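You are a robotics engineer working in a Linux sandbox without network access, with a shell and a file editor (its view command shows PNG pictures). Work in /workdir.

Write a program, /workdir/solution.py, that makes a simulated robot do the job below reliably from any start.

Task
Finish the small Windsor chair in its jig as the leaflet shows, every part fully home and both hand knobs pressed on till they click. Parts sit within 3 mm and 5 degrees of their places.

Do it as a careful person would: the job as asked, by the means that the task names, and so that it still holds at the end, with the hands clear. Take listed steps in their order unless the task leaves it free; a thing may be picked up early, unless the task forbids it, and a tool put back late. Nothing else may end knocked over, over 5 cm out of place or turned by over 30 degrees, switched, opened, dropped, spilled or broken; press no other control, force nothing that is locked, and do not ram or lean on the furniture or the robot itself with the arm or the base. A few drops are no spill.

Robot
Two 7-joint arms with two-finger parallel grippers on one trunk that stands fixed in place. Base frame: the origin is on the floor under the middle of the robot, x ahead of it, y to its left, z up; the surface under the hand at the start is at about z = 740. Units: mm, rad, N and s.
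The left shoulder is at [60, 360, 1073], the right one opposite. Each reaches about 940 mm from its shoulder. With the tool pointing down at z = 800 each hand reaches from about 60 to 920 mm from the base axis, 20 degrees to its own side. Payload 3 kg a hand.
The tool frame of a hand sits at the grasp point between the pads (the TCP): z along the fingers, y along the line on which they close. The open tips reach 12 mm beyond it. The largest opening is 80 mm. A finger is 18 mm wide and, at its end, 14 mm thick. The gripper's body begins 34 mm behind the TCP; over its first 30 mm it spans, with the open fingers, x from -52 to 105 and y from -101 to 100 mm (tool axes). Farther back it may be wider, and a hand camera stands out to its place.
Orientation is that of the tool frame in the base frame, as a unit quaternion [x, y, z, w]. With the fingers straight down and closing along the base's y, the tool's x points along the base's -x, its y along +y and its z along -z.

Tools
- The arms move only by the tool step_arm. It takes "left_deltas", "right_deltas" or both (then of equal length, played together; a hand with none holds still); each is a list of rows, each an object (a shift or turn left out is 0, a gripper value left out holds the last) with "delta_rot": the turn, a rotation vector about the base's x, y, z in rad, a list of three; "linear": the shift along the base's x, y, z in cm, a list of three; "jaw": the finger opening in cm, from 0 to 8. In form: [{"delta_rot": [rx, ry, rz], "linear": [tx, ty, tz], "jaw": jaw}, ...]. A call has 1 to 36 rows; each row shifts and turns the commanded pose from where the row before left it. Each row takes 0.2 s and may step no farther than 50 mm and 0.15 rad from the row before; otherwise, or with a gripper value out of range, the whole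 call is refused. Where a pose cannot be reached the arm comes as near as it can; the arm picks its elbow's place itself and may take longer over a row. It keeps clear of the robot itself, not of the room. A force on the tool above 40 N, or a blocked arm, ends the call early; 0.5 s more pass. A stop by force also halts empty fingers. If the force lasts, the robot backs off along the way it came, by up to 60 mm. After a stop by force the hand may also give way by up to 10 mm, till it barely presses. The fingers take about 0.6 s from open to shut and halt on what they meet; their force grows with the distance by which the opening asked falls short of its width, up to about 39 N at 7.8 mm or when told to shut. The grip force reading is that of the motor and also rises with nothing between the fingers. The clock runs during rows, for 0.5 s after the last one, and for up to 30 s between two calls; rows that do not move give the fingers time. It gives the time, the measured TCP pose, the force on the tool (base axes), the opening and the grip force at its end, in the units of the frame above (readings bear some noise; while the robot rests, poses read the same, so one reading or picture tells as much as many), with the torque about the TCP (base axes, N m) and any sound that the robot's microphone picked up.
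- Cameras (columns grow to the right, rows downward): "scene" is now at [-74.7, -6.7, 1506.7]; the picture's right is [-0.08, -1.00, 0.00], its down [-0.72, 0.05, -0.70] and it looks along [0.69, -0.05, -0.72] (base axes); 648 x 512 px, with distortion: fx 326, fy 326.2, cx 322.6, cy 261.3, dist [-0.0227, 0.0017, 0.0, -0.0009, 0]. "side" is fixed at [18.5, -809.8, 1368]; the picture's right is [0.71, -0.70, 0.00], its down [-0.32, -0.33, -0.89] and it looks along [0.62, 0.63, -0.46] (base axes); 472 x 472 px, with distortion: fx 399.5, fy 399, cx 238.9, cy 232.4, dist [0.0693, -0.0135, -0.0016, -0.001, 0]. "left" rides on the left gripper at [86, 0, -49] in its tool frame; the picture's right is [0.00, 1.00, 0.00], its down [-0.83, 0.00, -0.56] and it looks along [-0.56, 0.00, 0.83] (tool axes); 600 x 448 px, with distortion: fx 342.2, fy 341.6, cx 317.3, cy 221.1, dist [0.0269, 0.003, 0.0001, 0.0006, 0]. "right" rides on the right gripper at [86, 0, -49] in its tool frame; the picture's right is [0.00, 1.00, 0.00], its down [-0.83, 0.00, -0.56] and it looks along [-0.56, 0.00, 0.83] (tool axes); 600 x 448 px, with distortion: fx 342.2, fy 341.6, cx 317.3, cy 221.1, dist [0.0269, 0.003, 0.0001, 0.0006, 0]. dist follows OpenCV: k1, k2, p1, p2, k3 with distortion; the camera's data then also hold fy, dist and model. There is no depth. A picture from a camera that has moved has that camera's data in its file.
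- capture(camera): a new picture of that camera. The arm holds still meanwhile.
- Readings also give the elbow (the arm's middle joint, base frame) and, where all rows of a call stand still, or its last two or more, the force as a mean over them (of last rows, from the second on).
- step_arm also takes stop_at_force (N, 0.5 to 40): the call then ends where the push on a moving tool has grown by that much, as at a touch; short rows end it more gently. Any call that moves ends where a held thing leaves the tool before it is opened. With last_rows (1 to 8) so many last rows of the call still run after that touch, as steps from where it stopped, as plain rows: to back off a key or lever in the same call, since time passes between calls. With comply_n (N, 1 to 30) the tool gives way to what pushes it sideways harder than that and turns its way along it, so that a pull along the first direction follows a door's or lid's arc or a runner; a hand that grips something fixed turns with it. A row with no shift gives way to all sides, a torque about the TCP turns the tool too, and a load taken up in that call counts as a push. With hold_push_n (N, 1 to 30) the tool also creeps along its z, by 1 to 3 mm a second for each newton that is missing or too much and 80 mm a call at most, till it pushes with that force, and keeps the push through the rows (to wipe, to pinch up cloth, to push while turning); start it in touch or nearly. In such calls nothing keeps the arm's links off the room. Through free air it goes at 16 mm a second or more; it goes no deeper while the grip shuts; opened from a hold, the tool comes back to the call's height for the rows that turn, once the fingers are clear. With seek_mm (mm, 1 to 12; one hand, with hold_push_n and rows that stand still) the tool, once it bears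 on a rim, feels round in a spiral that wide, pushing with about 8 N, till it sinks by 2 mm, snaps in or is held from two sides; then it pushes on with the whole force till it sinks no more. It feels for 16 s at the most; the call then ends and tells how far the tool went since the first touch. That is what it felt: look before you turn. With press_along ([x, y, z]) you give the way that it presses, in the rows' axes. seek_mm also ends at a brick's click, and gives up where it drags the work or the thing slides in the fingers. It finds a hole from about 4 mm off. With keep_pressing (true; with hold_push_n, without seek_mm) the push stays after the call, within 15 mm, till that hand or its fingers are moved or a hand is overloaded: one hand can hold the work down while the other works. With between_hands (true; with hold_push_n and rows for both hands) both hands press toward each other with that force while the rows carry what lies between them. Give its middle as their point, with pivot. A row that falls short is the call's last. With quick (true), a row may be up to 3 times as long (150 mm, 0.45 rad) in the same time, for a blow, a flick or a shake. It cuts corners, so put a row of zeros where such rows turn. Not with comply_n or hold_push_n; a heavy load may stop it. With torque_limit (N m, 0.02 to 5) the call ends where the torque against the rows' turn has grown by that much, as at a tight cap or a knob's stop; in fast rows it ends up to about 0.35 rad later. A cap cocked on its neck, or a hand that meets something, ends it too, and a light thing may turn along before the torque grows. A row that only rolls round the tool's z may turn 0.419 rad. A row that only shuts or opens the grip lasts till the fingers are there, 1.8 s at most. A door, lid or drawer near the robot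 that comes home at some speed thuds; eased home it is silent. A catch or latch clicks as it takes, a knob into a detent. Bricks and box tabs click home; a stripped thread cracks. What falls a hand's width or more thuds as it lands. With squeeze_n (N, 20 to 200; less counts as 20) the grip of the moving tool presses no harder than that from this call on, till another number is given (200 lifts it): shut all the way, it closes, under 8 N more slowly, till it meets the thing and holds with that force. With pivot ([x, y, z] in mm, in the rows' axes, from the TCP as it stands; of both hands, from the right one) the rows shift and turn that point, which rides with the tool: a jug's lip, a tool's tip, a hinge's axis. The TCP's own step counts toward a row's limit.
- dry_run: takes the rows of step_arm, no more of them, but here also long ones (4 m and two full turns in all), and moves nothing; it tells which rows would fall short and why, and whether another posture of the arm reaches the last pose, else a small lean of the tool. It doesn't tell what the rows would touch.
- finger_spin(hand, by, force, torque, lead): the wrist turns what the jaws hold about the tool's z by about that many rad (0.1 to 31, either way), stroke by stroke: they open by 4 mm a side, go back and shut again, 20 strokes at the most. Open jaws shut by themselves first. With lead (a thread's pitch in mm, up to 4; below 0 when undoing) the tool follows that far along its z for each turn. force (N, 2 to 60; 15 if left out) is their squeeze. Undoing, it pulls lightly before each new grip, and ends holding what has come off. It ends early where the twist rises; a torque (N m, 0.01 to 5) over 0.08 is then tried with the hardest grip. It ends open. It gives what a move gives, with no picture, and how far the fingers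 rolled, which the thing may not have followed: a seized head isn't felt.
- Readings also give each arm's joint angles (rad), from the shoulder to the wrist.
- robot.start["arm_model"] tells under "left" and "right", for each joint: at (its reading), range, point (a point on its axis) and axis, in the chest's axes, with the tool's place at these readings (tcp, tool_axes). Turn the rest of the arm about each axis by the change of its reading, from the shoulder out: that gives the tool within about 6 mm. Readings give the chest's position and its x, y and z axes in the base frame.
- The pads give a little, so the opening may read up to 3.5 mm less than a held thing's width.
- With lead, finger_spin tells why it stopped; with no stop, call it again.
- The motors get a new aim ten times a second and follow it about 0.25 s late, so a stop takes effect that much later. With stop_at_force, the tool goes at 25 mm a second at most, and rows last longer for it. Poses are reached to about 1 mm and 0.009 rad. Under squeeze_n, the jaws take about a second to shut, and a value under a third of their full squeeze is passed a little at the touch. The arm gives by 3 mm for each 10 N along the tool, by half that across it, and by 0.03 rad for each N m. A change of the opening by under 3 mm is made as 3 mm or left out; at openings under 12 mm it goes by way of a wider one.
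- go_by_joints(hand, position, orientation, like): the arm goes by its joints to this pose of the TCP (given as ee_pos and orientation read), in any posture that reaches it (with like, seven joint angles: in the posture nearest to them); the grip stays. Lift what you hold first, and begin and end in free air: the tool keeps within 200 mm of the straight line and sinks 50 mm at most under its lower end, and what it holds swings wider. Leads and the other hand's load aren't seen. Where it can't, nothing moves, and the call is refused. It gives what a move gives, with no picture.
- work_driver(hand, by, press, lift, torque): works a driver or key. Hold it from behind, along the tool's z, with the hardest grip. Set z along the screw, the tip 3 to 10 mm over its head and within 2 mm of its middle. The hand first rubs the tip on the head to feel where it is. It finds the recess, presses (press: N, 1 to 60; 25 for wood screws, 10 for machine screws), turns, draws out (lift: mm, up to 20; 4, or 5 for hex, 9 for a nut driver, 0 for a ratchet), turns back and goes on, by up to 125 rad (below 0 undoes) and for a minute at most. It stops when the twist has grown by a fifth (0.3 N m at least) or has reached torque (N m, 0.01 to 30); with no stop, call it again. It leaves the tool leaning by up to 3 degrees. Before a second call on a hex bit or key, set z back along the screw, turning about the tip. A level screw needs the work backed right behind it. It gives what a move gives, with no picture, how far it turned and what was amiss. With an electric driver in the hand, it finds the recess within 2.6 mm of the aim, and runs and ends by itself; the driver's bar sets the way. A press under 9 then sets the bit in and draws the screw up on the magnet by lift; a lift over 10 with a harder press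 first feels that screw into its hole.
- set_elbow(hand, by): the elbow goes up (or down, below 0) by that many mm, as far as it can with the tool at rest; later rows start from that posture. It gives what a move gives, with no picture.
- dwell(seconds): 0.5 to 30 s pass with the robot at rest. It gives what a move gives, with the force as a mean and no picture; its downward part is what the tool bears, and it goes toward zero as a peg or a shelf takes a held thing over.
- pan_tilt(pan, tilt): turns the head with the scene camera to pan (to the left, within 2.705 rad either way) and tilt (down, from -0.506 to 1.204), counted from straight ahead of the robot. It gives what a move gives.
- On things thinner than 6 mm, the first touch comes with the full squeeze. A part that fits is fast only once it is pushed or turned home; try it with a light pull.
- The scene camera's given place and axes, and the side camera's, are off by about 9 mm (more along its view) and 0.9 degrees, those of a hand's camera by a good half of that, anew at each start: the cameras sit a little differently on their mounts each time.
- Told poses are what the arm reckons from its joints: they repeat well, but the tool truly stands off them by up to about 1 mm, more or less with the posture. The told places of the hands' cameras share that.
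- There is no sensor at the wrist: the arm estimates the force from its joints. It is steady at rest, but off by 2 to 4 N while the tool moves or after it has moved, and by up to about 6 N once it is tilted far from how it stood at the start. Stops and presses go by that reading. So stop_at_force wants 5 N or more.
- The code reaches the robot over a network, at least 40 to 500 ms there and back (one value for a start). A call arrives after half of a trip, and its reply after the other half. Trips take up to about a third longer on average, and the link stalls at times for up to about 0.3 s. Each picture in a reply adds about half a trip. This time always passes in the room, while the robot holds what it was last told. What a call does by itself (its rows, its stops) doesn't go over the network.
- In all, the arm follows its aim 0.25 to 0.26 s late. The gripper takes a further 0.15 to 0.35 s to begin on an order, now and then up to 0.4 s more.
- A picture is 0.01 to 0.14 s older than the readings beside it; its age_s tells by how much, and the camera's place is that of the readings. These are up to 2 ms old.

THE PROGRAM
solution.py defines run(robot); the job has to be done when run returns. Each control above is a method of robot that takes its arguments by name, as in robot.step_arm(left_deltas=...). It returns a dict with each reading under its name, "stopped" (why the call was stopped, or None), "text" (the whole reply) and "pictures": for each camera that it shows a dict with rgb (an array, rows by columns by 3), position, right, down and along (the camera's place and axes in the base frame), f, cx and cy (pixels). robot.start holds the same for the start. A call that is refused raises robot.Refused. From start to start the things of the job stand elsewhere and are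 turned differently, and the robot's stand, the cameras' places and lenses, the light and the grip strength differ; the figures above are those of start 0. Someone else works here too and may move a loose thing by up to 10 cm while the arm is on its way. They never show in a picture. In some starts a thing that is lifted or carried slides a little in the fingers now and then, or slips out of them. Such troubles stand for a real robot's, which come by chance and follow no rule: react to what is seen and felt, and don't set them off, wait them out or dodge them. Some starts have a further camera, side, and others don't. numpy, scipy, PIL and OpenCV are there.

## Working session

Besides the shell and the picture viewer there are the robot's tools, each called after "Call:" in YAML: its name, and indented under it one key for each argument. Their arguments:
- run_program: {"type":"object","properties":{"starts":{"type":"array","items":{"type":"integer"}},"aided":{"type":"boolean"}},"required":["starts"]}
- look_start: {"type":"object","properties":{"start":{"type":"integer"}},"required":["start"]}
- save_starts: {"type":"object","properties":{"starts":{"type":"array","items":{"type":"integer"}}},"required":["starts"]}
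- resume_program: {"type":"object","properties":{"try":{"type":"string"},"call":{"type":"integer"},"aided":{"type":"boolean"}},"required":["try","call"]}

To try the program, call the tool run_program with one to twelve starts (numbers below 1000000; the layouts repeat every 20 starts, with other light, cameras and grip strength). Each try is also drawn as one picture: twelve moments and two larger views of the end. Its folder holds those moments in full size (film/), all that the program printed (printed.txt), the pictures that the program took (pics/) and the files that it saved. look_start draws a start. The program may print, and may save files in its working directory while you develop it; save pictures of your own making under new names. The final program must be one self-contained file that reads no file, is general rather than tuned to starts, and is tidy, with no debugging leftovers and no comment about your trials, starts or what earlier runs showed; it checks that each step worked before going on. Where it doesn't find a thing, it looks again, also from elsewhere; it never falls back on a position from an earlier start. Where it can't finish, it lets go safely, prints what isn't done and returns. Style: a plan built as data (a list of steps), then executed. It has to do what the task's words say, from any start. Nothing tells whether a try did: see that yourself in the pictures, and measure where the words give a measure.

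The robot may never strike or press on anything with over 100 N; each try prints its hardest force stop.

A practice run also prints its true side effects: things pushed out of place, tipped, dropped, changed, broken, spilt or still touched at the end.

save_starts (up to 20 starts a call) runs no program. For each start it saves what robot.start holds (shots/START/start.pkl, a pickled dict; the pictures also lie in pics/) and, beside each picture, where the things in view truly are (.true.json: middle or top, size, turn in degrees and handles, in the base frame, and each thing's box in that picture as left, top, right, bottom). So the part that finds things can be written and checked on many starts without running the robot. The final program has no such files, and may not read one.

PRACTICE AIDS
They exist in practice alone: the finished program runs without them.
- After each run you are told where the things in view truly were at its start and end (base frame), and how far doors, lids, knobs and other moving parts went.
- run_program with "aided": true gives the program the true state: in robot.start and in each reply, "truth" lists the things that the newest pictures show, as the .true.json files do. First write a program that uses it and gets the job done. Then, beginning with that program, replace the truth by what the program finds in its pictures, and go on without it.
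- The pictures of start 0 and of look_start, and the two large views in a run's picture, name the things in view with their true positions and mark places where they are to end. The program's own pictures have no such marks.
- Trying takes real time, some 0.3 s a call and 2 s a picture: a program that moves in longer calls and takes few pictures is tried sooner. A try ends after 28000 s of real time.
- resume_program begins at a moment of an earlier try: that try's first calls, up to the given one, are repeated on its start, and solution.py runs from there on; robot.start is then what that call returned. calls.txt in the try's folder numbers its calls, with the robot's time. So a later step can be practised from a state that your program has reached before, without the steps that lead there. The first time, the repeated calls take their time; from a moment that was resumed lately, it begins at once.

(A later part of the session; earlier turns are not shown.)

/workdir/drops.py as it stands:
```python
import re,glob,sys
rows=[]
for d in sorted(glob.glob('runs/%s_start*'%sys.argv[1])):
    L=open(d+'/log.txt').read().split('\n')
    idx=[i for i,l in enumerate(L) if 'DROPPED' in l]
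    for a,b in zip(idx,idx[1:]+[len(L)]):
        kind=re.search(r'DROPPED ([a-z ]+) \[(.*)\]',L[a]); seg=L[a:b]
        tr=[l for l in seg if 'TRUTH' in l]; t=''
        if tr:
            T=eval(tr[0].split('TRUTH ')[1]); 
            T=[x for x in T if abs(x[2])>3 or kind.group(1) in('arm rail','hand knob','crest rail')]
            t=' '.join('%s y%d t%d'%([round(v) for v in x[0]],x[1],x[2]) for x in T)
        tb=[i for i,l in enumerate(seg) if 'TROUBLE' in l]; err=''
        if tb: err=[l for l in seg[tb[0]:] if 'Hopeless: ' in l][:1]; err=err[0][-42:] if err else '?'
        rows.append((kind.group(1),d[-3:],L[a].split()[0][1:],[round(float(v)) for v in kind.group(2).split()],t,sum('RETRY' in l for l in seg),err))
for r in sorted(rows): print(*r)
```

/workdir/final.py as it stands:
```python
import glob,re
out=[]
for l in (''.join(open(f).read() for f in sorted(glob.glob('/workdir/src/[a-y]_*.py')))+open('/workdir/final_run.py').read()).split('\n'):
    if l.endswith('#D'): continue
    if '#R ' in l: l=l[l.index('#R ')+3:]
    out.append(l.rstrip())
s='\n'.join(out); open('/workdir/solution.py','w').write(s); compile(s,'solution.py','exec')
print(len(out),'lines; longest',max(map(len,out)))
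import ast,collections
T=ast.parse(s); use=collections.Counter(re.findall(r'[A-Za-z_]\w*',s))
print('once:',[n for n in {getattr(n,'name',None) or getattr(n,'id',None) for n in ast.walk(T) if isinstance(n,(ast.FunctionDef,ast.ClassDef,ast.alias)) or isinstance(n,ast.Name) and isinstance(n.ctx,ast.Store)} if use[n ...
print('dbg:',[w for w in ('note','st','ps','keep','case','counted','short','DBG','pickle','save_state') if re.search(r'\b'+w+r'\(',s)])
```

Call:
run_program:
  starts: [295,296,297,298,299,300,301,302,303,304,305,306]

```text
start 295: the program ran to its end; ended at 1422 s after 797 calls; force stops 0; side effects: none; picture: runs/036_start295/film.png
truly, at the start (base frame, mm): long spindle middle [500.0, 433.0, 835.0], turned -68.0 degrees; long spindle middle [517.0, 391.0, 835.0], turned -68.0 degrees; long spindle middle [533.0, 349.0, 835.0], turned -68.0 degrees; long spindle middle [550.0, 308.0, 835.0], turned -68.0 degrees; long spindle middle [567.0, 266.0, 835.0], turned -68.0 degrees; short spindle middle [457.0, 392.0, 789.0], turned -68.0 degrees; short spindle middle [474.0, 350.0, 789.0], turned -68.0 degrees; short spindle middle [491.0, 308.0, 789.0], turned -68.0 degrees; short spindle middle [507.0, 266.0, 789.0], turned -68.0 degrees; arm post middle [415.0, 350.0, 793.0], turned -68.0 degrees; arm post middle [448.0, 267.0, 793.0], turned -68.0 degrees; bent arm rail middle [534.0, -245.0, 758.0], turned -93.0 degrees; curved crest rail middle [334.0, -166.0, 755.0], turned -62.0 degrees; walnut leg wedge middle [306.0, 420.0, 759.0], turned -88.0 degrees; walnut leg wedge middle [307.0, 380.0, 759.0], turned -88.0 degrees; walnut leg wedge middle [308.0, 340.0, 759.0], turned -88.0 degrees
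truly, at the end (base frame, mm): long spindle middle [546.0, 107.0, 946.0], turned -134.0 degrees; long spindle middle [561.0, 80.0, 946.0], turned -159.0 degrees; long spindle middle [566.0, 50.0, 946.0], turned -178.0 degrees; long spindle middle [561.0, 20.0, 946.0], turned -36.0 degrees; long spindle middle [546.0, -7.0, 946.0], turned -72.0 degrees; short spindle middle [518.0, -28.0, 900.0], turned 40.0 degrees; short spindle middle [518.0, 128.0, 900.0], turned -1.0 degrees; short spindle middle [484.0, -38.0, 900.0], turned -10.0 degrees; arm post middle [442.0, 138.0, 905.0], turned -86.0 degrees; arm post middle [442.0, -38.0, 904.0], turned -79.0 degrees; bent arm rail middle [499.0, 50.0, 937.0], turned -90.0 degrees; curved crest rail middle [549.0, 50.0, 1035.0], turned -90.0 degrees; walnut leg wedge middle [420.0, 102.0, 878.0], turned -90.0 degrees; walnut leg wedge middle [420.0, -2.0, 878.0], turned -91.0 degrees; walnut leg wedge middle [504.0, 86.0, 877.0], turned -90.0 degrees; walnut leg wedge middle [504.0, 14.0, 877.0], turned 90.0 degrees
wedge 1 of 4: the wedge isn't in its place
DONE

start 296: the program ran to its end; ended at 924 s after 662 calls; force stops 0; side effects: none; picture: runs/036_start296/film.png
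truly, at the start (base frame, mm): long spindle middle [579.0, 332.0, 835.0], turned -75.0 degrees; long spindle middle [591.0, 289.0, 835.0], turned -75.0 degrees; long spindle middle [602.0, 245.0, 835.0], turned -75.0 degrees; long spindle middle [614.0, 202.0, 835.0], turned -75.0 degrees; long spindle middle [625.0, 158.0, 835.0], turned -75.0 degrees; short spindle middle [532.0, 296.0, 789.0], turned -75.0 degrees; short spindle middle [543.0, 253.0, 789.0], turned -75.0 degrees; short spindle middle [555.0, 209.0, 789.0], turned -75.0 degrees; short spindle middle [567.0, 166.0, 789.0], turned -75.0 degrees; arm post middle [484.0, 260.0, 793.0], turned -75.0 degrees; arm post middle [508.0, 173.0, 793.0], turned -75.0 degrees; bent arm rail middle [655.0, -363.0, 751.0], turned -128.0 degrees; curved crest rail middle [485.0, -330.0, 755.0], turned -90.0 degrees; walnut leg wedge middle [408.0, 322.0, 759.0], turned -90.0 degrees; walnut leg wedge middle [408.0, 282.0, 759.0], turned -90.0 degrees; walnut leg wedge middle [408.0, 242.0, 759.0], turned -90.0 degrees
truly, at the end (base frame, mm): long spindle middle [646.0, -107.0, 946.0], turned -97.0 degrees; long spindle middle [661.0, -80.0, 946.0], turned -139.0 degrees; long spindle middle [666.0, -50.0, 946.0], turned -117.0 degrees; long spindle middle [661.0, -20.0, 946.0], turned -98.0 degrees; long spindle middle [646.0, 6.0, 946.0], turned -87.0 degrees; short spindle middle [618.0, -129.0, 900.0], turned 38.0 degrees; short spindle middle [618.0, 28.0, 900.0], turned -4.0 degrees; short spindle middle [584.0, -138.0, 900.0], turned -7.0 degrees; short spindle middle [584.0, 38.0, 900.0], turned 34.0 degrees; arm post middle [542.0, 38.0, 904.0], turned -90.0 degrees; arm post middle [542.0, -138.0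, 904.0], turned -82.0 degrees; bent arm rail middle [599.0, -50.0, 937.0], turned -90.0 degrees; curved crest rail middle [649.0, -50.0, 1035.0], turned -90.0 degrees; walnut leg wedge middle [520.0, 2.0, 878.0], turned -90.0 degrees; walnut leg wedge middle [604.0, -14.0, 877.0], turned -90.0 degrees; walnut leg wedge middle [520.0, -102.0, 878.0], turned -90.0 degrees
DONE

start 297: the program ran to its end; ended at 1145 s after 810 calls; force stops 0; side effects: none; picture: runs/036_start297/film.png
truly, at the start (base frame, mm): long spindle middle [786.0, 404.0, 835.0], turned -89.0 degrees; long spindle middle [788.0, 359.0, 835.0], turned -89.0 degrees; long spindle middle [789.0, 314.0, 835.0], turned -89.0 degrees; long spindle middle [790.0, 269.0, 835.0], turned -89.0 degrees; long spindle middle [791.0, 224.0, 835.0], turned -89.0 degrees; short spindle middle [732.0, 380.0, 789.0], turned -89.0 degrees; short spindle middle [733.0, 335.0, 789.0], turned -89.0 degrees; short spindle middle [734.0, 290.0, 789.0], turned -89.0 degrees; short spindle middle [735.0, 245.0, 789.0], turned -89.0 degrees; arm post middle [678.0, 356.0, 793.0], turned -89.0 degrees; arm post middle [680.0, 266.0, 793.0], turned -89.0 degrees; bent arm rail middle [790.0, -284.0, 752.0], turned 39.0 degrees; curved crest rail middle [509.0, -249.0, 755.0], turned -91.0 degrees; walnut leg wedge middle [609.0, 350.0, 759.0], turned -109.0 degrees; walnut leg wedge middle [596.0, 312.0, 759.0], turned -109.0 degrees; walnut leg wedge middle [583.0, 274.0, 759.0], turned -109.0 degrees
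truly, at the end (base frame, mm): long spindle middle [745.0, 57.0, 946.0], turned -112.0 degrees; long spindle middle [760.0, 30.0, 946.0], turned -149.0 degrees; long spindle middle [766.0, 0.0, 946.0], turned -171.0 degrees; long spindle middle [760.0, -30.0, 946.0], turned 178.0 degrees; long spindle middle [745.0, -56.0, 946.0], turned -130.0 degrees; short spindle middle [718.0, -78.0, 900.0], turned 24.0 degrees; short spindle middle [683.0, 88.0, 900.0], turned -113.0 degrees; short spindle middle [684.0, -88.0, 900.0], turned -50.0 degrees; short spindle middle [717.0, 78.0, 900.0], turned 148.0 degrees; arm post middle [641.0, 88.0, 904.0], turned -120.0 degrees; arm post middle [642.0, -88.0, 904.0], turned -96.0 degrees; bent arm rail middle [699.0, 0.0, 937.0], turned -90.0 degrees; curved crest rail middle [748.0, 0.0, 1035.0], turned -90.0 degrees; walnut leg wedge middle [703.0, 36.0, 877.0], turned -90.0 degrees; walnut leg wedge middle [703.0, -36.0, 877.0], turned -90.0 degrees; walnut hand knob middle [641.0, 88.0, 952.0], turned -77.0 degrees
short spindle 3 of 4: the short spindle slipped out of the fingers
hand knob 2 of 2: the hand knob slipped out of the fingers
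DONE

start 298: the program ran to its end; ended at 1295 s after 711 calls; force stops 0; side effects: none; picture: runs/036_start298/film.png
truly, at the start (base frame, mm): long spindle middle [606.0, 326.0, 835.0], turned -114.0 degrees; long spindle middle [588.0, 285.0, 835.0], turned -114.0 degrees; long spindle middle [570.0, 244.0, 835.0], turned -114.0 degrees; long spindle middle [551.0, 203.0, 835.0], turned -114.0 degrees; long spindle middle [533.0, 162.0, 835.0], turned -114.0 degrees; short spindle middle [547.0, 328.0, 789.0], turned -114.0 degrees; short spindle middle [529.0, 287.0, 789.0], turned -114.0 degrees; short spindle middle [510.0, 246.0, 789.0], turned -114.0 degrees; short spindle middle [492.0, 205.0, 789.0], turned -114.0 degrees; arm post middle [488.0, 330.0, 793.0], turned -114.0 degrees; arm post middle [451.0, 248.0, 793.0], turned -114.0 degrees; bent arm rail middle [557.0, -279.0, 758.0], turned -95.0 degrees; curved crest rail middle [348.0, -169.0, 755.0], turned -92.0 degrees; walnut leg wedge middle [359.0, 298.0, 759.0], turned -99.0 degrees; walnut leg wedge middle [353.0, 259.0, 759.0], turned -99.0 degrees; walnut leg wedge middle [346.0, 219.0, 759.0], turned -99.0 degrees
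truly, at the end (base frame, mm): long spindle middle [596.0, 57.0, 946.0], turned -141.0 degrees; long spindle middle [611.0, 30.0, 946.0], turned -165.0 degrees; long spindle middle [617.0, 0.0, 946.0], turned 180.0 degrees; long spindle middle [611.0, -30.0, 946.0], turned 156.0 degrees; long spindle middle [596.0, -57.0, 946.0], turned -158.0 degrees; short spindle middle [568.0, -78.0, 900.0], turned 38.0 degrees; short spindle middle [568.0, 78.0, 900.0], turned -27.0 degrees; short spindle middle [535.0, -88.0, 900.0], turned -168.0 degrees; arm post middle [492.0, -88.0, 904.0], turned -161.0 degrees; arm post middle [492.0, 88.0, 905.0], turned -129.0 degrees; bent arm rail middle [549.0, 0.0, 937.0], turned -90.0 degrees; curved crest rail middle [599.0, 0.0, 1035.0], turned -90.0 degrees; walnut leg wedge middle [470.0, 52.0, 878.0], turned -90.0 degrees; walnut leg wedge middle [470.0, -52.0, 878.0], turned -90.0 degrees; walnut leg wedge middle [554.0, 36.0, 877.0], turned -90.0 degrees; walnut leg wedge middle [554.0, -36.0, 877.0], turned -90.0 degrees
wedge 3 of 4: the wedge isn't where it was
DONE

start 299: the program ran to its end; ended at 1202 s after 676 calls; force stops 0; side effects: none; picture: runs/036_start299/film.png
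truly, at the start (base frame, mm): long spindle middle [640.0, 261.0, 835.0], turned -101.0 degrees; long spindle middle [631.0, 217.0, 835.0], turned -101.0 degrees; long spindle middle [623.0, 173.0, 835.0], turned -101.0 degrees; long spindle middle [614.0, 129.0, 835.0], turned -101.0 degrees; long spindle middle [605.0, 85.0, 835.0], turned -101.0 degrees; short spindle middle [582.0, 250.0, 789.0], turned -101.0 degrees; short spindle middle [573.0, 206.0, 789.0], turned -101.0 degrees; short spindle middle [564.0, 162.0, 789.0], turned -101.0 degrees; short spindle middle [556.0, 117.0, 789.0], turned -101.0 degrees; arm post middle [524.0, 238.0, 793.0], turned -101.0 degrees; arm post middle [506.0, 150.0, 793.0], turned -101.0 degrees; bent arm rail middle [533.0, -424.0, 758.0], turned -75.0 degrees; curved crest rail middle [360.0, -305.0, 755.0], turned -93.0 degrees; walnut leg wedge middle [388.0, 260.0, 759.0], turned -96.0 degrees; walnut leg wedge middle [383.0, 220.0, 759.0], turned -96.0 degrees; walnut leg wedge middle [379.0, 180.0, 759.0], turned -96.0 degrees
truly, at the end (base frame, mm): long spindle middle [596.0, -44.0, 946.0], turned -134.0 degrees; long spindle middle [611.0, -70.0, 946.0], turned -159.0 degrees; long spindle middle [616.0, -101.0, 946.0], turned 177.0 degrees; long spindle middle [611.0, -131.0, 946.0], turned 156.0 degrees; long spindle middle [596.0, -157.0, 946.0], turned -162.0 degrees; short spindle middle [568.0, -179.0, 900.0], turned 25.0 degrees; short spindle middle [534.0, -188.0, 900.0], turned -40.0 degrees; arm post middle [492.0, -12.0, 904.0], turned -130.0 degrees; arm post middle [492.0, -188.0, 904.0], turned -95.0 degrees; bent arm rail middle [549.0, -100.0, 937.0], turned -90.0 degrees; curved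 crest rail middle [599.0, -100.0, 1035.0], turned -90.0 degrees; walnut leg wedge middle [470.0, -49.0, 878.0], turned -90.0 degrees; walnut leg wedge middle [470.0, -153.0, 878.0], turned -90.0 degrees; walnut leg wedge middle [554.0, -65.0, 877.0], turned -90.0 degrees; walnut leg wedge middle [554.0, -137.0, 877.0], turned -90.0 degrees; walnut hand knob middle [492.0, -188.0, 952.0], turned -37.0 degrees
DONE

start 300: the program ran to its end; ended at 1133 s after 691 calls; force stops 0; side effects: none; picture: runs/036_start300/film.png
truly, at the start (base frame, mm): long spindle middle [726.0, 285.0, 835.0], turned -64.0 degrees; long spindle middle [746.0, 244.0, 835.0], turned -64.0 degrees; long spindle middle [766.0, 204.0, 835.0], turned -64.0 degrees; long spindle middle [787.0, 164.0, 835.0], turned -64.0 degrees; long spindle middle [807.0, 123.0, 835.0], turned -64.0 degrees; short spindle middle [687.0, 240.0, 789.0], turned -64.0 degrees; short spindle middle [707.0, 200.0, 789.0], turned -64.0 degrees; short spindle middle [727.0, 159.0, 789.0], turned -64.0 degrees; short spindle middle [747.0, 119.0, 789.0], turned -64.0 degrees; arm post middle [648.0, 195.0, 793.0], turned -64.0 degrees; arm post middle [688.0, 115.0, 793.0], turned -64.0 degrees; bent arm rail middle [688.0, -339.0, 753.0], turned -11.0 degrees; curved crest rail middle [453.0, -155.0, 755.0], turned -80.0 degrees; walnut leg wedge middle [521.0, 166.0, 759.0], turned -122.0 degrees; walnut leg wedge middle [500.0, 132.0, 759.0], turned -122.0 degrees; walnut leg wedge middle [479.0, 98.0, 759.0], turned -122.0 degrees
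truly, at the end (base frame, mm): long spindle middle [696.0, -157.0, 946.0], turned -99.0 degrees; long spindle middle [716.0, -100.0, 946.0], turned -123.0 degrees; long spindle middle [711.0, -70.0, 946.0], turned -101.0 degrees; long spindle middle [695.0, -44.0, 946.0], turned -75.0 degrees; long spindle middle [711.0, -130.0, 946.0], turned -176.0 degrees; short spindle middle [668.0, -179.0, 900.0], turned 8.0 degrees; short spindle middle [668.0, -22.0, 900.0], turned -4.0 degrees; short spindle middle [634.0, -188.0, 900.0], turned -17.0 degrees; arm post middle [592.0, -188.0, 904.0], turned -89.0 degrees; arm post middle [591.0, -12.0, 904.0], turned -39.0 degrees; bent arm rail middle [649.0, -100.0, 937.0], turned -90.0 degrees; curved crest rail middle [699.0, -100.0, 1035.0], turned -90.0 degrees; walnut leg wedge middle [654.0, -136.0, 877.0], turned -90.0 degrees; walnut leg wedge middle [653.0, -64.0, 877.0], turned -90.0 degrees; walnut leg wedge middle [569.0, -48.0, 878.0], turned -90.0 degrees; walnut leg wedge middle [570.0, -152.0, 878.0], turned -90.0 degrees
DONE

start 301: the program ran to its end; ended at 954 s after 714 calls; force stops 0; side effects: none; picture: runs/036_start301/film.png
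truly, at the start (base frame, mm): long spindle middle [665.0, 350.0, 835.0], turned -89.0 degrees; long spindle middle [666.0, 305.0, 835.0], turned -89.0 degrees; long spindle middle [666.0, 260.0, 835.0], turned -89.0 degrees; long spindle middle [667.0, 215.0, 835.0], turned -89.0 degrees; long spindle middle [667.0, 170.0, 835.0], turned -89.0 degrees; short spindle middle [610.0, 327.0, 789.0], turned -89.0 degrees; short spindle middle [611.0, 282.0, 789.0], turned -89.0 degrees; short spindle middle [612.0, 237.0, 789.0], turned -89.0 degrees; short spindle middle [612.0, 192.0, 789.0], turned -89.0 degrees; arm post middle [556.0, 304.0, 793.0], turned -89.0 degrees; arm post middle [557.0, 214.0, 793.0], turned -89.0 degrees; bent arm rail middle [585.0, -377.0, 752.0], turned 79.0 degrees; curved crest rail middle [390.0, -434.0, 755.0], turned 19.0 degrees; walnut leg wedge middle [419.0, 330.0, 759.0], turned -118.0 degrees; walnut leg wedge middle [401.0, 295.0, 759.0], turned -118.0 degrees; walnut leg wedge middle [382.0, 260.0, 759.0], turned -118.0 degrees
truly, at the end (base frame, mm): long spindle middle [611.0, -20.0, 946.0], turned -97.0 degrees; long spindle middle [595.0, 7.0, 946.0], turned -118.0 degrees; long spindle middle [616.0, -50.0, 946.0], turned -180.0 degrees; long spindle middle [611.0, -80.0, 946.0], turned 156.0 degrees; long spindle middle [596.0, -107.0, 946.0], turned -72.0 degrees; short spindle middle [568.0, -129.0, 900.0], turned 29.0 degrees; short spindle middle [568.0, 28.0, 900.0], turned -28.0 degrees; short spindle middle [534.0, -138.0, 900.0], turned -171.0 degrees; arm post middle [492.0, 38.0, 905.0], turned -122.0 degrees; arm post middle [492.0, -138.0, 904.0], turned -95.0 degrees; bent arm rail middle [549.0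, -50.0, 937.0], turned -90.0 degrees; curved crest rail middle [599.0, -50.0, 1035.0], turned -90.0 degrees; walnut leg wedge middle [554.0, -87.0, 877.0], turned -90.0 degrees; walnut leg wedge middle [554.0, -15.0, 877.0], turned -90.0 degrees; walnut leg wedge middle [470.0, -102.0, 878.0], turned -90.0 degrees; walnut leg wedge middle [470.0, 1.0, 878.0], turned -90.0 degrees
DONE

start 302: the program ran to its end; ended at 1190 s after 749 calls; force stops 0; side effects: none; picture: runs/036_start302/film.png
truly, at the start (base frame, mm): long spindle middle [618.0, 315.0, 835.0], turned -78.0 degrees; long spindle middle [627.0, 271.0, 835.0], turned -78.0 degrees; long spindle middle [636.0, 227.0, 835.0], turned -78.0 degrees; long spindle middle [645.0, 183.0, 835.0], turned -78.0 degrees; long spindle middle [654.0, 139.0, 835.0], turned -78.0 degrees; short spindle middle [569.0, 282.0, 789.0], turned -78.0 degrees; short spindle middle [578.0, 238.0, 789.0], turned -78.0 degrees; short spindle middle [587.0, 194.0, 789.0], turned -78.0 degrees; short spindle middle [596.0, 150.0, 789.0], turned -78.0 degrees; arm post middle [519.0, 249.0, 793.0], turned -78.0 degrees; arm post middle [538.0, 161.0, 793.0], turned -78.0 degrees; bent arm rail middle [645.0, -367.0, 758.0], turned -88.0 degrees; curved crest rail middle [462.0, -278.0, 755.0], turned 37.0 degrees; walnut leg wedge middle [424.0, 174.0, 759.0], turned -103.0 degrees; walnut leg wedge middle [416.0, 135.0, 759.0], turned -103.0 degrees; walnut leg wedge middle [407.0, 96.0, 759.0], turned -103.0 degrees
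truly, at the end (base frame, mm): long spindle middle [661.0, -81.0, 946.0], turned -134.0 degrees; long spindle middle [666.0, -51.0, 946.0], turned -120.0 degrees; long spindle middle [661.0, -21.0, 946.0], turned -98.0 degrees; long spindle middle [646.0, 6.0, 946.0], turned -90.0 degrees; long spindle middle [645.0, -107.0, 946.0], turned -59.0 degrees; short spindle middle [618.0, -129.0, 900.0], turned 35.0 degrees; short spindle middle [618.0, 28.0, 900.0], turned -3.0 degrees; short spindle middle [584.0, -138.0, 900.0], turned -5.0 degrees; arm post middle [542.0, 37.0, 904.0], turned -97.0 degrees; arm post middle [542.0, -139.0, 904.0], turned -111.0 degrees; bent arm rail middle [599.0, -51.0, 937.0], turned -90.0 degrees; curved crest rail middle [649.0, -51.0, 1035.0], turned -90.0 degrees; walnut leg wedge middle [520.0, -103.0, 878.0], turned -90.0 degrees; walnut leg wedge middle [604.0, -87.0, 877.0], turned -90.0 degrees; walnut leg wedge middle [604.0, -15.0, 877.0], turned -90.0 degrees; walnut hand knob middle [542.0, -139.0, 952.0], turned 57.0 degrees
arm post 1 of 2: the arm post slipped out of the fingers
hand knob 2 of 2: the hand knob isn't where it was
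DONE

start 303: the program ran to its end; ended at 999 s after 698 calls; force stops 0; side effects: none; picture: runs/036_start303/film.png
truly, at the start (base frame, mm): long spindle middle [631.0, 404.0, 835.0], turned -104.0 degrees; long spindle middle [621.0, 360.0, 835.0], turned -104.0 degrees; long spindle middle [610.0, 316.0, 835.0], turned -104.0 degrees; long spindle middle [600.0, 272.0, 835.0], turned -104.0 degrees; long spindle middle [589.0, 229.0, 835.0], turned -104.0 degrees; short spindle middle [573.0, 395.0, 789.0], turned -104.0 degrees; short spindle middle [562.0, 351.0, 789.0], turned -104.0 degrees; short spindle middle [551.0, 307.0, 789.0], turned -104.0 degrees; short spindle middle [541.0, 263.0, 789.0], turned -104.0 degrees; arm post middle [514.0, 386.0, 793.0], turned -104.0 degrees; arm post middle [493.0, 298.0, 793.0], turned -104.0 degrees; bent arm rail middle [580.0, -308.0, 749.0], turned 1.0 degrees; curved crest rail middle [388.0, -166.0, 755.0], turned -97.0 degrees; walnut leg wedge middle [355.0, 427.0, 759.0], turned -76.0 degrees; walnut leg wedge middle [365.0, 388.0, 759.0], turned -76.0 degrees; walnut leg wedge middle [374.0, 350.0, 759.0], turned -76.0 degrees
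truly, at the end (base frame, mm): long spindle middle [596.0, 106.0, 946.0], turned -135.0 degrees; long spindle middle [611.0, 80.0, 946.0], turned -157.0 degrees; long spindle middle [616.0, 50.0, 946.0], turned 176.0 degrees; long spindle middle [611.0, 20.0, 946.0], turned 158.0 degrees; long spindle middle [595.0, -7.0, 946.0], turned -151.0 degrees; short spindle middle [568.0, -29.0, 900.0], turned 34.0 degrees; short spindle middle [568.0, 128.0, 900.0], turned -28.0 degrees; short spindle middle [534.0, -38.0, 900.0], turned -39.0 degrees; arm post middle [492.0, 138.0, 904.0], turned -134.0 degrees; arm post middle [492.0, -38.0, 904.0], turned -161.0 degrees; bent arm rail middle [549.0, 50.0, 937.0], turned -90.0 degrees; curved crest rail middle [388.0, -166.0, 755.0], turned -97.0 degrees; walnut leg wedge middle [470.0, 102.0, 878.0], turned -90.0 degrees; walnut leg wedge middle [470.0, -2.0, 878.0], turned -90.0 degrees; walnut leg wedge middle [554.0, 86.0, 878.0], turned -90.0 degrees; walnut leg wedge middle [554.0, 14.0, 878.0], turned -90.0 degrees
hand knob 2 of 2: the hand knob slipped out of the fingers
TROUBLE hand knob 2 of 2 neither hand can take the hand knob to its place

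start 304: the program ran to its end; ended at 1087 s after 743 calls; force stops 0; side effects: none; picture: runs/036_start304/film.png
truly, at the start (base frame, mm): long spindle middle [750.0, 253.0, 835.0], turned -88.0 degrees; long spindle middle [751.0, 208.0, 835.0], turned -88.0 degrees; long spindle middle [752.0, 163.0, 835.0], turned -88.0 degrees; long spindle middle [754.0, 118.0, 835.0], turned -88.0 degrees; long spindle middle [755.0, 73.0, 835.0], turned -88.0 degrees; short spindle middle [695.0, 229.0, 789.0], turned -88.0 degrees; short spindle middle [697.0, 184.0, 789.0], turned -88.0 degrees; short spindle middle [698.0, 139.0, 789.0], turned -88.0 degrees; short spindle middle [700.0, 94.0, 789.0], turned -88.0 degrees; arm post middle [641.0, 205.0, 793.0], turned -88.0 degrees; arm post middle [644.0, 115.0, 793.0], turned -88.0 degrees; bent arm rail middle [750.0, -403.0, 749.0], turned 92.0 degrees; curved crest rail middle [522.0, -421.0, 755.0], turned 30.0 degrees; walnut leg wedge middle [539.0, 115.0, 759.0], turned -102.0 degrees; walnut leg wedge middle [531.0, 76.0, 759.0], turned -102.0 degrees; walnut leg wedge middle [523.0, 37.0, 759.0], turned -102.0 degrees
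truly, at the end (base frame, mm): long spindle middle [745.0, -93.0, 946.0], turned -106.0 degrees; long spindle middle [761.0, -120.0, 946.0], turned -163.0 degrees; long spindle middle [766.0, -150.0, 946.0], turned 176.0 degrees; long spindle middle [761.0, -180.0, 946.0], turned 160.0 degrees; long spindle middle [746.0, -207.0, 946.0], turned -111.0 degrees; short spindle middle [718.0, -72.0, 900.0], turned -41.0 degrees; short spindle middle [684.0, -62.0, 900.0], turned -122.0 degrees; short spindle middle [684.0, -238.0, 900.0], turned -140.0 degrees; short spindle middle [718.0, -229.0, 900.0], turned -120.0 degrees; arm post middle [642.0, -62.0, 904.0], turned -120.0 degrees; arm post middle [642.0, -238.0, 904.0], turned -112.0 degrees; bent arm rail middle [699.0, -150.0, 937.0], turned -90.0 degrees; curved crest rail middle [749.0, -150.0, 1035.0], turned -89.0 degrees; walnut leg wedge middle [620.0, -98.0, 878.0], turned -90.0 degrees; walnut leg wedge middle [621.0, -202.0, 878.0], turned -90.0 degrees; walnut leg wedge middle [704.0, -114.0, 877.0], turned -90.0 degrees
DONE

start 305: the program ran to its end; ended at 1151 s after 715 calls; force stops 0; side effects: none; picture: runs/036_start305/film.png
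truly, at the start (base frame, mm): long spindle middle [638.0, 184.0, 835.0], turned -112.0 degrees; long spindle middle [621.0, 142.0, 835.0], turned -112.0 degrees; long spindle middle [605.0, 101.0, 835.0], turned -112.0 degrees; long spindle middle [588.0, 59.0, 835.0], turned -112.0 degrees; long spindle middle [571.0, 17.0, 835.0], turned -112.0 degrees; short spindle middle [579.0, 184.0, 789.0], turned -112.0 degrees; short spindle middle [562.0, 142.0, 789.0], turned -112.0 degrees; short spindle middle [545.0, 100.0, 789.0], turned -112.0 degrees; short spindle middle [528.0, 58.0, 789.0], turned -112.0 degrees; arm post middle [519.0, 183.0, 793.0], turned -112.0 degrees; arm post middle [486.0, 100.0, 793.0], turned -112.0 degrees; bent arm rail middle [547.0, -473.0, 754.0], turned -90.0 degrees; curved crest rail middle [386.0, -453.0, 755.0], turned -114.0 degrees; walnut leg wedge middle [336.0, 229.0, 759.0], turned -80.0 degrees; walnut leg wedge middle [343.0, 190.0, 759.0], turned -80.0 degrees; walnut leg wedge middle [350.0, 150.0, 759.0], turned -80.0 degrees
truly, at the end (base frame, mm): long spindle middle [546.0, -93.0, 946.0], turned -131.0 degrees; long spindle middle [561.0, -120.0, 946.0], turned -161.0 degrees; long spindle middle [567.0, -150.0, 946.0], turned 180.0 degrees; long spindle middle [561.0, -180.0, 946.0], turned 157.0 degrees; long spindle middle [546.0, -207.0, 946.0], turned -175.0 degrees; short spindle middle [518.0, -229.0, 900.0], turned 28.0 degrees; short spindle middle [518.0, -72.0, 900.0], turned -35.0 degrees; short spindle middle [484.0, -62.0, 900.0], turned -116.0 degrees; short spindle middle [484.0, -238.0, 900.0], turned -37.0 degrees; arm post middle [442.0, -62.0, 905.0], turned -129.0 degrees; arm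 post middle [442.0, -238.0, 904.0], turned -97.0 degrees; bent arm rail middle [500.0, -150.0, 937.0], turned -90.0 degrees; curved crest rail middle [549.0, -150.0, 1035.0], turned -90.0 degrees; walnut leg wedge middle [420.0, -202.0, 878.0], turned -90.0 degrees; walnut leg wedge middle [420.0, -98.0, 878.0], turned -89.0 degrees; walnut leg wedge middle [504.0, -114.0, 877.0], turned -90.0 degrees
DONE

start 306: the program ran to its end; ended at 1021 s after 732 calls; force stops 0; side effects: none; picture: runs/036_start306/film.png
truly, at the start (base frame, mm): long spindle middle [807.0, 186.0, 835.0], turned -115.0 degrees; long spindle middle [789.0, 145.0, 835.0], turned -115.0 degrees; long spindle middle [770.0, 104.0, 835.0], turned -115.0 degrees; long spindle middle [751.0, 63.0, 835.0], turned -115.0 degrees; long spindle middle [732.0, 23.0, 835.0], turned -115.0 degrees; short spindle middle [748.0, 189.0, 789.0], turned -115.0 degrees; short spindle middle [729.0, 148.0, 789.0], turned -115.0 degrees; short spindle middle [710.0, 107.0, 789.0], turned -115.0 degrees; short spindle middle [692.0, 66.0, 789.0], turned -115.0 degrees; arm post middle [689.0, 191.0, 793.0], turned -115.0 degrees; arm post middle [651.0, 110.0, 793.0], turned -115.0 degrees; bent arm rail middle [764.0, -442.0, 751.0], turned 7.0 degrees; curved crest rail middle [551.0, -445.0, 755.0], turned -79.0 degrees; walnut leg wedge middle [532.0, 200.0, 759.0], turned -100.0 degrees; walnut leg wedge middle [526.0, 160.0, 759.0], turned -100.0 degrees; walnut leg wedge middle [519.0, 121.0, 759.0], turned -100.0 degrees
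truly, at the end (base frame, mm): long spindle middle [744.0, -94.0, 946.0], turned -138.0 degrees; long spindle middle [760.0, -120.0, 946.0], turned -176.0 degrees; long spindle middle [765.0, -150.0, 946.0], turned 153.0 degrees; long spindle middle [760.0, -180.0, 946.0], turned 138.0 degrees; long spindle middle [745.0, -207.0, 946.0], turned -136.0 degrees; short spindle middle [717.0, -72.0, 900.0], turned -41.0 degrees; short spindle middle [683.0, -63.0, 900.0], turned -121.0 degrees; short spindle middle [683.0, -238.0, 900.0], turned -141.0 degrees; short spindle middle [717.0, -229.0, 900.0], turned -1.0 degrees; arm post middle [642.0, -62.0, 904.0], turned -133.0 degrees; arm post middle [641.0, -239.0, 905.0], turned -142.0 degrees; bent arm rail middle [698.0, -150.0, 937.0], turned -90.0 degrees; curved crest rail middle [747.0, -150.0, 1035.0], turned -89.0 degrees; walnut leg wedge middle [703.0, -114.0, 877.0], turned -90.0 degrees; walnut leg wedge middle [619.0, -98.0, 878.0], turned -90.0 degrees; walnut leg wedge middle [619.0, -202.0, 878.0], turned -90.0 degrees
DONE
```

```bash
cd /workdir; n=$(grep -n "== hand knob 2" runs/036_start303/log.txt | head -1 | cut -d: -f1); sed -n "$n,+32p" runs/036_start303/log.txt | cut -c1-230; echo; n=$(grep -n "== wedge 1" runs/036_start295/log.txt | head -1 | cut -d: -f1); sed -n "$n,+32p" runs/036_start295/log.txt | cut -c1-230
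```

```text
[619 838s cpu94] == hand knob 2 of 2 left cost 2.34 tilt 15 [ 0.   0.  15.5] az -69 -10 
[625 845s cpu94] before grip 0.82 [ 0.35 -0.48 -0.01] p625
[629 850s cpu94] before grip 0.91 [ 0.11 -0.56 -0.45] p629
[630 851s cpu94] gripped left [-148.15 -414.72 -119.94] F [-0.8  2.   2.3] T [-0.03  0.05  0.09] open 20.30
[631 853s cpu94] lifted left [-148.03 -415.52  -79.64] F [ 0.9  0.5 -4.8] T [-0.29  0.17  0.06] open 20.30
[633 858s cpu95]   ! left step_arm [-72.     0.68  95.52] F [ 0.6  0.4 -1.7] open 0.00 ['heard: thud', 'stopped in row 18 (left hand): the held thing left the tool; the commanded pose is now the measured one']
[633 858s cpu95] RETRY hand knob 2 of 2 the hand knob slipped out of the fingers
[633 858s cpu95] STATE retry
[644 869s cpu104] TRUTH []
[644 869s cpu104] FALLEN? 0.72 [ -89.07  -36.79 -124.5 ] [ -91.6  -44.8 -124.5] yaw -108.9 lean [17.3 54.6] ['p638', 'p641', 'p644']
[647 882s cpu104]   elbow left 131.08 [ 0.24 -0.54 -0.39  2.36 -0.2   1.3  -0.04] [-1.92 16.46  0.04]
[648 883s cpu104]   elbow left 75.79 [ 0.   -0.51 -0.19  2.36 -0.1   1.28 -0.13] [-1.23  7.87  0.58]
[657 894s cpu105]   elbow right -78.78 [ 0.69  0.43  0.2   1.75 -0.21  1.48 -0.18] [ 4.7  -2.92 -0.02]
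[659 895s cpu118] FALLEN close 0.65 [ -89.27  -37.99 -118.9 ] [ -96.8  -41.8 -118.9] yaw -86.7 lean [51.3 25.5] ['p651', 'p654', 'p659']
[659 895s cpu118] FALLEN? 0.52 [   4.4  -178.51 -106.65] [  -4.  -179.1 -106.6] yaw -170.4 lean [57.2  3.8] ['p638', 'p641', 'p644']
[670 921s cpu125] FALLEN close 0.16 [   8.95 -175.77 -107.5 ] [   8.9 -167.3 -107.5] yaw 80.0 lean [  0.  -57.3] ['p663', 'p666', 'p670']
[670 921s cpu125] FALLEN? 0.37 [-43.84  51.86   9.99] [-51.4  55.7  10.2] yaw 148.2 lean [ 51.2 -25.7] ['p638', 'p641', 'p644']
[673 931s cpu125]   elbow right -48.81 [ 0.08 -0.52 -0.26  2.36 -0.13  1.29 -0.11] [ -1.95 -10.48  -0.08]
[674 932s cpu125]   elbow right -48.81 [ 0.08 -0.52 -0.26  2.36 -0.13  1.29 -0.11] [ -1.95 -10.48  -0.08]
[683 940s cpu136] FALLEN close 0.25 [-41.87  52.52   8.45] [-41.9  52.5  -0. ] yaw -160.3 lean [-0. -0.] ['p677', 'p680', 'p683']
[694 964s cpu137]   elbow right -55.73 [ 0.57  0.42  0.34  1.75 -0.25  1.5  -0.15] [ 6.13 -3.85  1.42]
[696 965s cpu139] inspect hand knob 0.87 [ -90.8  -38.6 -126. ] yaw 30.8 lean [-0. -0.] [ 6.02  3.21 -7.13] ['p688', 'p691', 'p696']
[696 965s cpu318] in the way []
[696 965s cpu318] TROUBLE Traceback (most recent call last):
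  File "solution.py", line 2296, in run
    shop.do(step); save_state(shop,k+1)
    ~~~~~~~^^^^^^
  File "solution.py", line 2194, in do
    if self.attempt(step):
       ~~~~~~~~~~~~^^^^^^
  File "solution.py", line 2169, in attempt
    grasp = self.grasp = self.choose(step)
                         ~~~~~~~~~~~^^^^^^

[105 145s cpu25] == wedge 1 of 4 right cost 1.88 tilt 0 [ 0.  0. 29.] az 2 0 
[111 156s cpu25] before grip 0.89 [-0.06 -0.18 -0.19] p111
[115 164s cpu25] gripped right [-152.77  250.25 -100.1 ] F [-0.1 -0.8  1.2] T [-0.01  0.   -0.01] open 13.20
[116 166s cpu25] lifted right [-152.96  250.05  -60.9 ] F [-0.3 -0.6 -1.2] T [ 0.08 -0.02 -0.1 ] open 13.20
[118 170s cpu25]   ! right step_arm [ 42.82 -36.11  59.86] F [-0.2 -0.3  1.4] open 0.00 ['stopped in row 15 (right hand): the held thing left the tool; the commanded pose is now the measured one']
[118 170s cpu25] dropped over its place
[122 173s cpu26]   anchor 0.46 [ 0.26 -0.31  0.17] p121
[122 173s cpu26]   anchor 0.92 [ 0.19 -0.01 -0.37] p122
[122 173s cpu26] set 0.38 [ 41.8 -38.2 -11.8] yaw 0.0 lean [-0.  -0.1] off [-0.15 -2.17  0.24] [0.5, 0.45, 0.13]
[122 173s cpu26] RETRY wedge 1 of 4 the wedge isn't in its place
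[122 173s cpu26] STATE retry
[133 188s cpu35] TRUTH []
[133 188s cpu35] FALLEN? 0.92 [ 39.69 -23.93   1.04] [ 25.2 -23.7   0.2] yaw -6.7 lean [57.2 -0.8] ['p127', 'p130', 'p133']
[142 207s cpu42] FALLEN close 0.98 [ 39.53 -23.8    1.72] [ 25.1 -23.6   0.9] yaw -0.7 lean [57.2 -0.7] ['p136', 'p139', 'p142']
[151 224s cpu43] inspect wedge 0.99 [ 25.  -23.6   0.9] yaw -0.8 lean [57.2 -0.8] [-0.01  0.07  0.  ] ['p145', 'p148', 'p151']
[151 224s cpu90] == wedge 1 of 4 right cost 7.89 tilt 52 [-12.9    0.    26.73] az -1 180 
[156 262s cpu90]   elbow left 53.92 [ 0.75 -0.45 -0.37  2.77  0.63  0.47 -1.37] [-2.3  12.14 -7.28]
[157 263s cpu90]   elbow left 54.18 [ 0.75 -0.45 -0.37  2.77  0.63  0.47 -1.37] [-2.31 12.16 -7.19]
[159 263s cpu91] before grip 0.99 [-0.13  0.2  -0.05] p159
[163 270s cpu91] gripped right [ 51.21 -23.01  16.06] F [-1.2 -3.   1.2] T [ 0.24 -0.22 -0.14] open 13.00
[164 272s cpu91] lifted right [ 50.82 -23.11  56.16] F [-1.7 -1.3  0.1] T [ 0.31 -0.35 -0.11] open 13.00
[168 280s cpu91]   anchor 0.71 [ 0.01  0.11 -0.17] p167
[168 280s cpu91]   anchor 0.86 [ 0.07  0.12 -0.22] p168
[168 280s cpu92] in hand 0.85 [ 41.5 -37.8  13.5] yaw -179.9 lean [-0.4  0.9] moved [ 0.94 -0.19 -1.29 -0.51 -0.49  0.3 ] [0.78, 0.96, 1.0]
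[174 294s cpu92]   ! right step_arm [ 54.92 -36.41  16.45] F [-1.7 -2.9  1.3] open 13.00 ["stopped in row 26 (right hand): FORCE"]
[174 294s cpu92] lowered 0.20 [-1.7 -2.9  1.3]
[175 296s cpu92] pushed 15 {} -1.00 [-4.7 -5.  15.9] 13.00
[179 299s cpu92]   anchor 0.77 [ 0.02 -0.1  -0.24] p178
[179 299s cpu92]   anchor 0.81 [ 0.1   0.14 -0.24] p179
[179 299s cpu92] set 0.95 [ 41.7 -35.9 -11.9] yaw 180.0 lean [-0.  -0.1] off [-0.3   0.15  0.08] [0.99, 0.78, 0.96]
[179 299s cpu92] STATE 1
[179 299s cpu93] == wedge 2 of 4 right cost 1.97 tilt 0 [ 0.  0. 29.] az 1 0 
[188 320s cpu95] before grip 0.87 [-0.1   0.74 -0.1 ] p188
```

```bash
cd /workdir && for r in 030 032 033 034; do python drops.py $r > /tmp/d$r.txt; echo $r $(wc -l < /tmp/d$r.txt) drops, $(grep -c "[a-z]$" /tmp/d$r.txt) failed; done; cat /tmp/d03[234].txt | grep "[a-z?]$" | sort | cut -c1-200
```

```text
030 56 drops, 13 failed
032 51 drops, 10 failed
033 45 drops, 14 failed
034 40 drops, 14 failed
arm post 275 807 [-35, -62, 130] [10, 7, 9] y-145 t91 2 er hand can take the arm post to its place
arm post 290 3163 [-47, 9, 128] [-100, 29, -118] y-17 t106 28 .Hopeless: arm post 1 of 2 failed 14 times
arm post 291 677 [-20, -88, 127] [25, -55, 9] y38 t91 2 er hand can take the arm post to its place
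arm rail 273 896 [0, -88, 200] [17, -23, 42] y-95 t22 1 ss: the arm rail isn't to be seen anywhere
arm rail 279 894 [-8, 21, 201] [52, -76, -32] y-150 t83 1 ss: the arm rail isn't to be seen anywhere
arm rail 280 665 [-7, -43, 198] [134, -163, -123] y139 t176 1 er hand can take the arm rail to its place
arm rail 287 871 [-5, 57, 201] [284, -604, -130] y-39 t0 1 ss: the arm rail isn't to be seen anywhere
arm rail 290 5749 [15, -340, 97] [66, -384, -117] y144 t4 13 n_path>.Hopeless: arm rail failed 14 times
arm rail 291 811 [27, -287, 141] [36, -221, -126] y87 t2 6 r hand can take the hand knob to its place
crest rail 272 978 [-161, -380, 129] [-148, -373, -109] y108 t90 1 : the crest rail isn't to be seen anywhere
crest rail 275 1238 [47, -30, 193] [27, 2, 29] y-72 t90 1 : the crest rail isn't to be seen anywhere
crest rail 282 1881 [-78, -138, 79] [-98, -165, -120] y1 t0 2 : the crest rail isn't to be seen anywhere
crest rail 284 1425 [-164, -266, 192] [-142, -270, -120] y29 t0 2 : the crest rail isn't to be seen anywhere
crest rail 285 1119 [14, -130, 200] [-189, -243, -108] y-80 t90 1 : the crest rail isn't to be seen anywhere
crest rail 288 1075 [-156, -344, -28] [-112, -411, -120] y3 t0 1  hand can take the crest rail to its place
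crest rail 291 1204 [-101, -144, 160] [-135, -188, -120] y-93 t0 3 : the crest rail isn't to be seen anywhere
hand knob 275 1125 [-86, -162, 86]  1 r hand can take the hand knob to its place
hand knob 283 1284 [-150, -385, 72]  1 s: the hand knob isn't to be seen anywhere
hand knob 289 1059 [-20, -89, 106]  1 r hand can take the hand knob to its place
long spindle 272 373 [84, 56, 189] [318, 47, -131] y-67 t91 1 the long spindle isn't to be seen anywhere
long spindle 278 445 [69, 183, 188] [443, 122, -130] y152 t91 2 the long spindle isn't to be seen anywhere
long spindle 281 1094 [83, -56, 189] [220, -136, -130] y-1 t91 1 and can take the long spindle to its place
long spindle 284 451 [93, 275, 136] [88, 366, -40] y-88 t6 [94, 336, -35] y-88 t16 15 eless: long spindle 4 of 5 failed 14 times
long spindle 289 219 [83, -18, 189] [164, -76, -126] y28 t87 17 and can take the long spindle to its place
long spindle 290 302 [99, 30, 189] [313, 115, -130] y-73 t91 1 the long spindle isn't to be seen anywhere
long spindle 291 292 [63, 66, 189] [149, 97, -123] y-91 t96 1 and can take the long spindle to its place
long spindle 292 368 [47, 332, 159] [26, 342, -33] y-96 t15 2 and can take the long spindle to its place
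short spindle 273 512 [41, 229, 51]  2 nd can take the short spindle to its place
short spindle 284 736 [55, 79, 88] [120, 156, -127] y91 t84 3 he short spindle isn't to be seen anywhere
short spindle 290 552 [89, 214, 53] [60, 227, -107] y-175 t91 [103, 247, -86] y-98 t5 30 less: short spindle 3 of 4 failed 14 times
wedge 277 165 [-52, 109, 59] [-40, 144, -133] y-100 t87 [42, 36, 3] y-90 t4 1 ither hand can take the wedge to its place
wedge 278 240 [-43, 52, 59]  1 ither hand can take the wedge to its place
wedge 281 128 [-34, 191, 59] [-142, 294, -116] y99 t87 31 th>.Hopeless: wedge 3 of 4 failed 14 times
wedge 282 188 [-123, 198, 58] [-138, 228, -110] y-103 t17 17 ither hand can take the wedge to its place
wedge 283 156 [-12, 115, 61] [-19, 142, -133] y-84 t87 13 th>.Hopeless: wedge 4 of 4 failed 14 times
wedge 284 144 [-130, 63, 59] [-106, 48, -128] y-97 t64 2 ither hand can take the wedge to its place
wedge 286 112 [-15, 44, 59]  3 th>.Hopeless: wedge 1 of 4 failed 14 times
wedge 291 149 [9, 90, 59] [-19, 111, -124] y11 t87 1 ither hand can take the wedge to its place
```

```bash
cd /workdir && for d in runs/0[0-9][0-9]_start*; do [ -f $d/log.txt ] || continue; grep -q DROPPED $d/log.txt && continue; grep -q "STATE 0" $d/log.txt || continue; echo $d; done > /tmp/nat.txt; wc -l < /tmp/nat.txt; for d in $(cat /tmp/nat.txt); do grep -B3 "held thing left" $d/log.txt | grep "lifted\|held thing" | cut -c1-95 | sed 's/F \[.*//' | tr '\n' ' ' | sed "s|^|$d |; s|$|\n|" ; done | cut -c1-330
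```

```text
84
runs/022_start130 [686 869s cpu77] lifted right [ -52.92 -297.62  -76.99]  [688 874s cpu79]   ! right step_arm [  -3.78 -154.51  198.97]  
runs/025_start208 [375 544s cpu60] lifted left [ -5.52 365.59 -26.27]  [377 550s cpu61]   ! left step_arm [-35.77  97.57 124.04]  
runs/025_start215 [154 204s cpu32] lifted right [-153.51  290.83  -60.62]  [156 207s cpu33]   ! right step_arm [-94.31 212.28  59.97]  
runs/027_start230 [130 155s cpu30]   ! left step_arm [-109.53  350.53  -60.12]  [820 1112s cpu184] lifted right [   1.18 -299.76  -71.37]  [822 1115s cpu185]   ! right step_arm [   1.71 -299.45   64.63]  
runs/027_start232 [138 166s cpu31] lifted left [-166.84  200.25  -60.4 ]  [140 169s cpu31]   ! left step_arm [-46.46 105.75  59.43]  
runs/027_start233 [253 311s cpu42] lifted left [ 69.19 226.09  68.14]  [255 313s cpu42]   ! left step_arm [ 68.74 226.41 168.84]  
runs/036_start295 [116 166s cpu25] lifted right [-152.96  250.05  -60.9 ]  [118 170s cpu25]   ! right step_arm [ 42.82 -36.11  59.86]  
runs/036_start297 [412 546s cpu71] lifted left [ 72.58 290.13 -28.02]  [414 549s cpu72]   ! left step_arm [ 14.1  221.64 122.25]  [708 972s cpu157]   ! right step_arm [ -30.6  -154.04  -78.08]  
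runs/036_start302 [464 724s cpu76] lifted left [-24.49 211.03 -21.67]  [466 727s cpu76]   ! left step_arm [-24.59 211.73  77.33]  
runs/036_start303 [631 853s cpu94] lifted left [-148.03 -415.52  -79.64]  [633 858s cpu95]   ! left step_arm [-72.     0.68  95.52]  
```

```bash
cd /workdir && python final.py && python -m pyflakes solution.py 2>&1 | head; grep -n "#" solution.py | grep -v "# ---" | cut -c1-170; grep -n -i "trial\|start [0-9]\|debug\|pickle\|open(\|truth" solution.py | head; tail -32 solution.py
```

```text
2185 lines; longest 120
once: ['__post_init__', 'numpy', '__call__', 'run', '__mul__']
dbg: []
python3.13: No module named pyflakes
193:# The seat's frame lies in its top, midway between the legs; x points to the back of the chair.
296:    skew: float = 0.0       # by how many degrees the shutting fingers first turn a part that lies askew between them
297:    slanted: bool = False   # whether the hand comes along its fingers instead of straight down
342:    spins: tuple            # turns about its z that leave it the same
343:    stroke: int             # how far it travels from first meeting the chair till it is home
344:    push: float             # the force that takes it there
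346:    hover: float = 26.0     # how high over the chair it is lined up
347:    stands: bool = False    # whether it can be set down upright on the bench
348:    side: float = None      # where along its z it is gripped, if it can rest on its side
349:    odd_rests: tuple = (np.eye(3),)     # how else it may be turned after a fall
538:        # The lens blurs light, not pixel values, so the edge lies where the light falls off fastest.
703:# Balls round the forearm, as (back from the wrist, toward its flat side, radius).
1320:# The heights on which a fallen part may rest: the bench, the jig's foot, the block, the rack, the seat.
1325:# Views as (azimuth from the shoulder's bearing, elevation, distance, aside), mirrored for the right hand.
1328:# Views as (x, y, azimuth, elevation, distance), likewise; each further list is for what the one before didn't show.
1742:# How far a part may have slid down between the fingers, in ranges that are tried one by one.
1744:# By how many degrees it may have tipped between them; the more so if it was picked up where it fell.
            except Trouble as trouble:
                print(f"{step.name}: {trouble}")
        raise Hopeless(f"{step.name} failed {TRIES} times")

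    def let_down(self):
        """Lowers what is still held till it rests on something, and lets go."""
        for hand in self.hands:
            if hand.load:
                hand.feel((BENCH - hand.pose.p[2]) * Z, np.inf)
                hand.release(hand.load.width + 14)

    def withdraw(self):
        """Puts down what is still held and takes both hands clear."""
        parking = [partial(self.park, hand) for hand in sorted(self.hands, key=lambda hand: hand is not self.worker)]
        for action in [self.put_back, self.let_down] + parking:
            try:
                action()
            except Trouble as trouble:
                print(f"While withdrawing: {trouble}")


def run(robot):
    joiner, left = Joiner(robot), list(PLAN)
    try:
        joiner.survey()
        while left:
            joiner.do(left[0])
            left.pop(0)
    except Exception as reason:
        print(f"Stopped: {reason}")
    joiner.withdraw()
    print("Not done: " + ", ".join(step.name for step in left) if left else "The chair is finished.")
```

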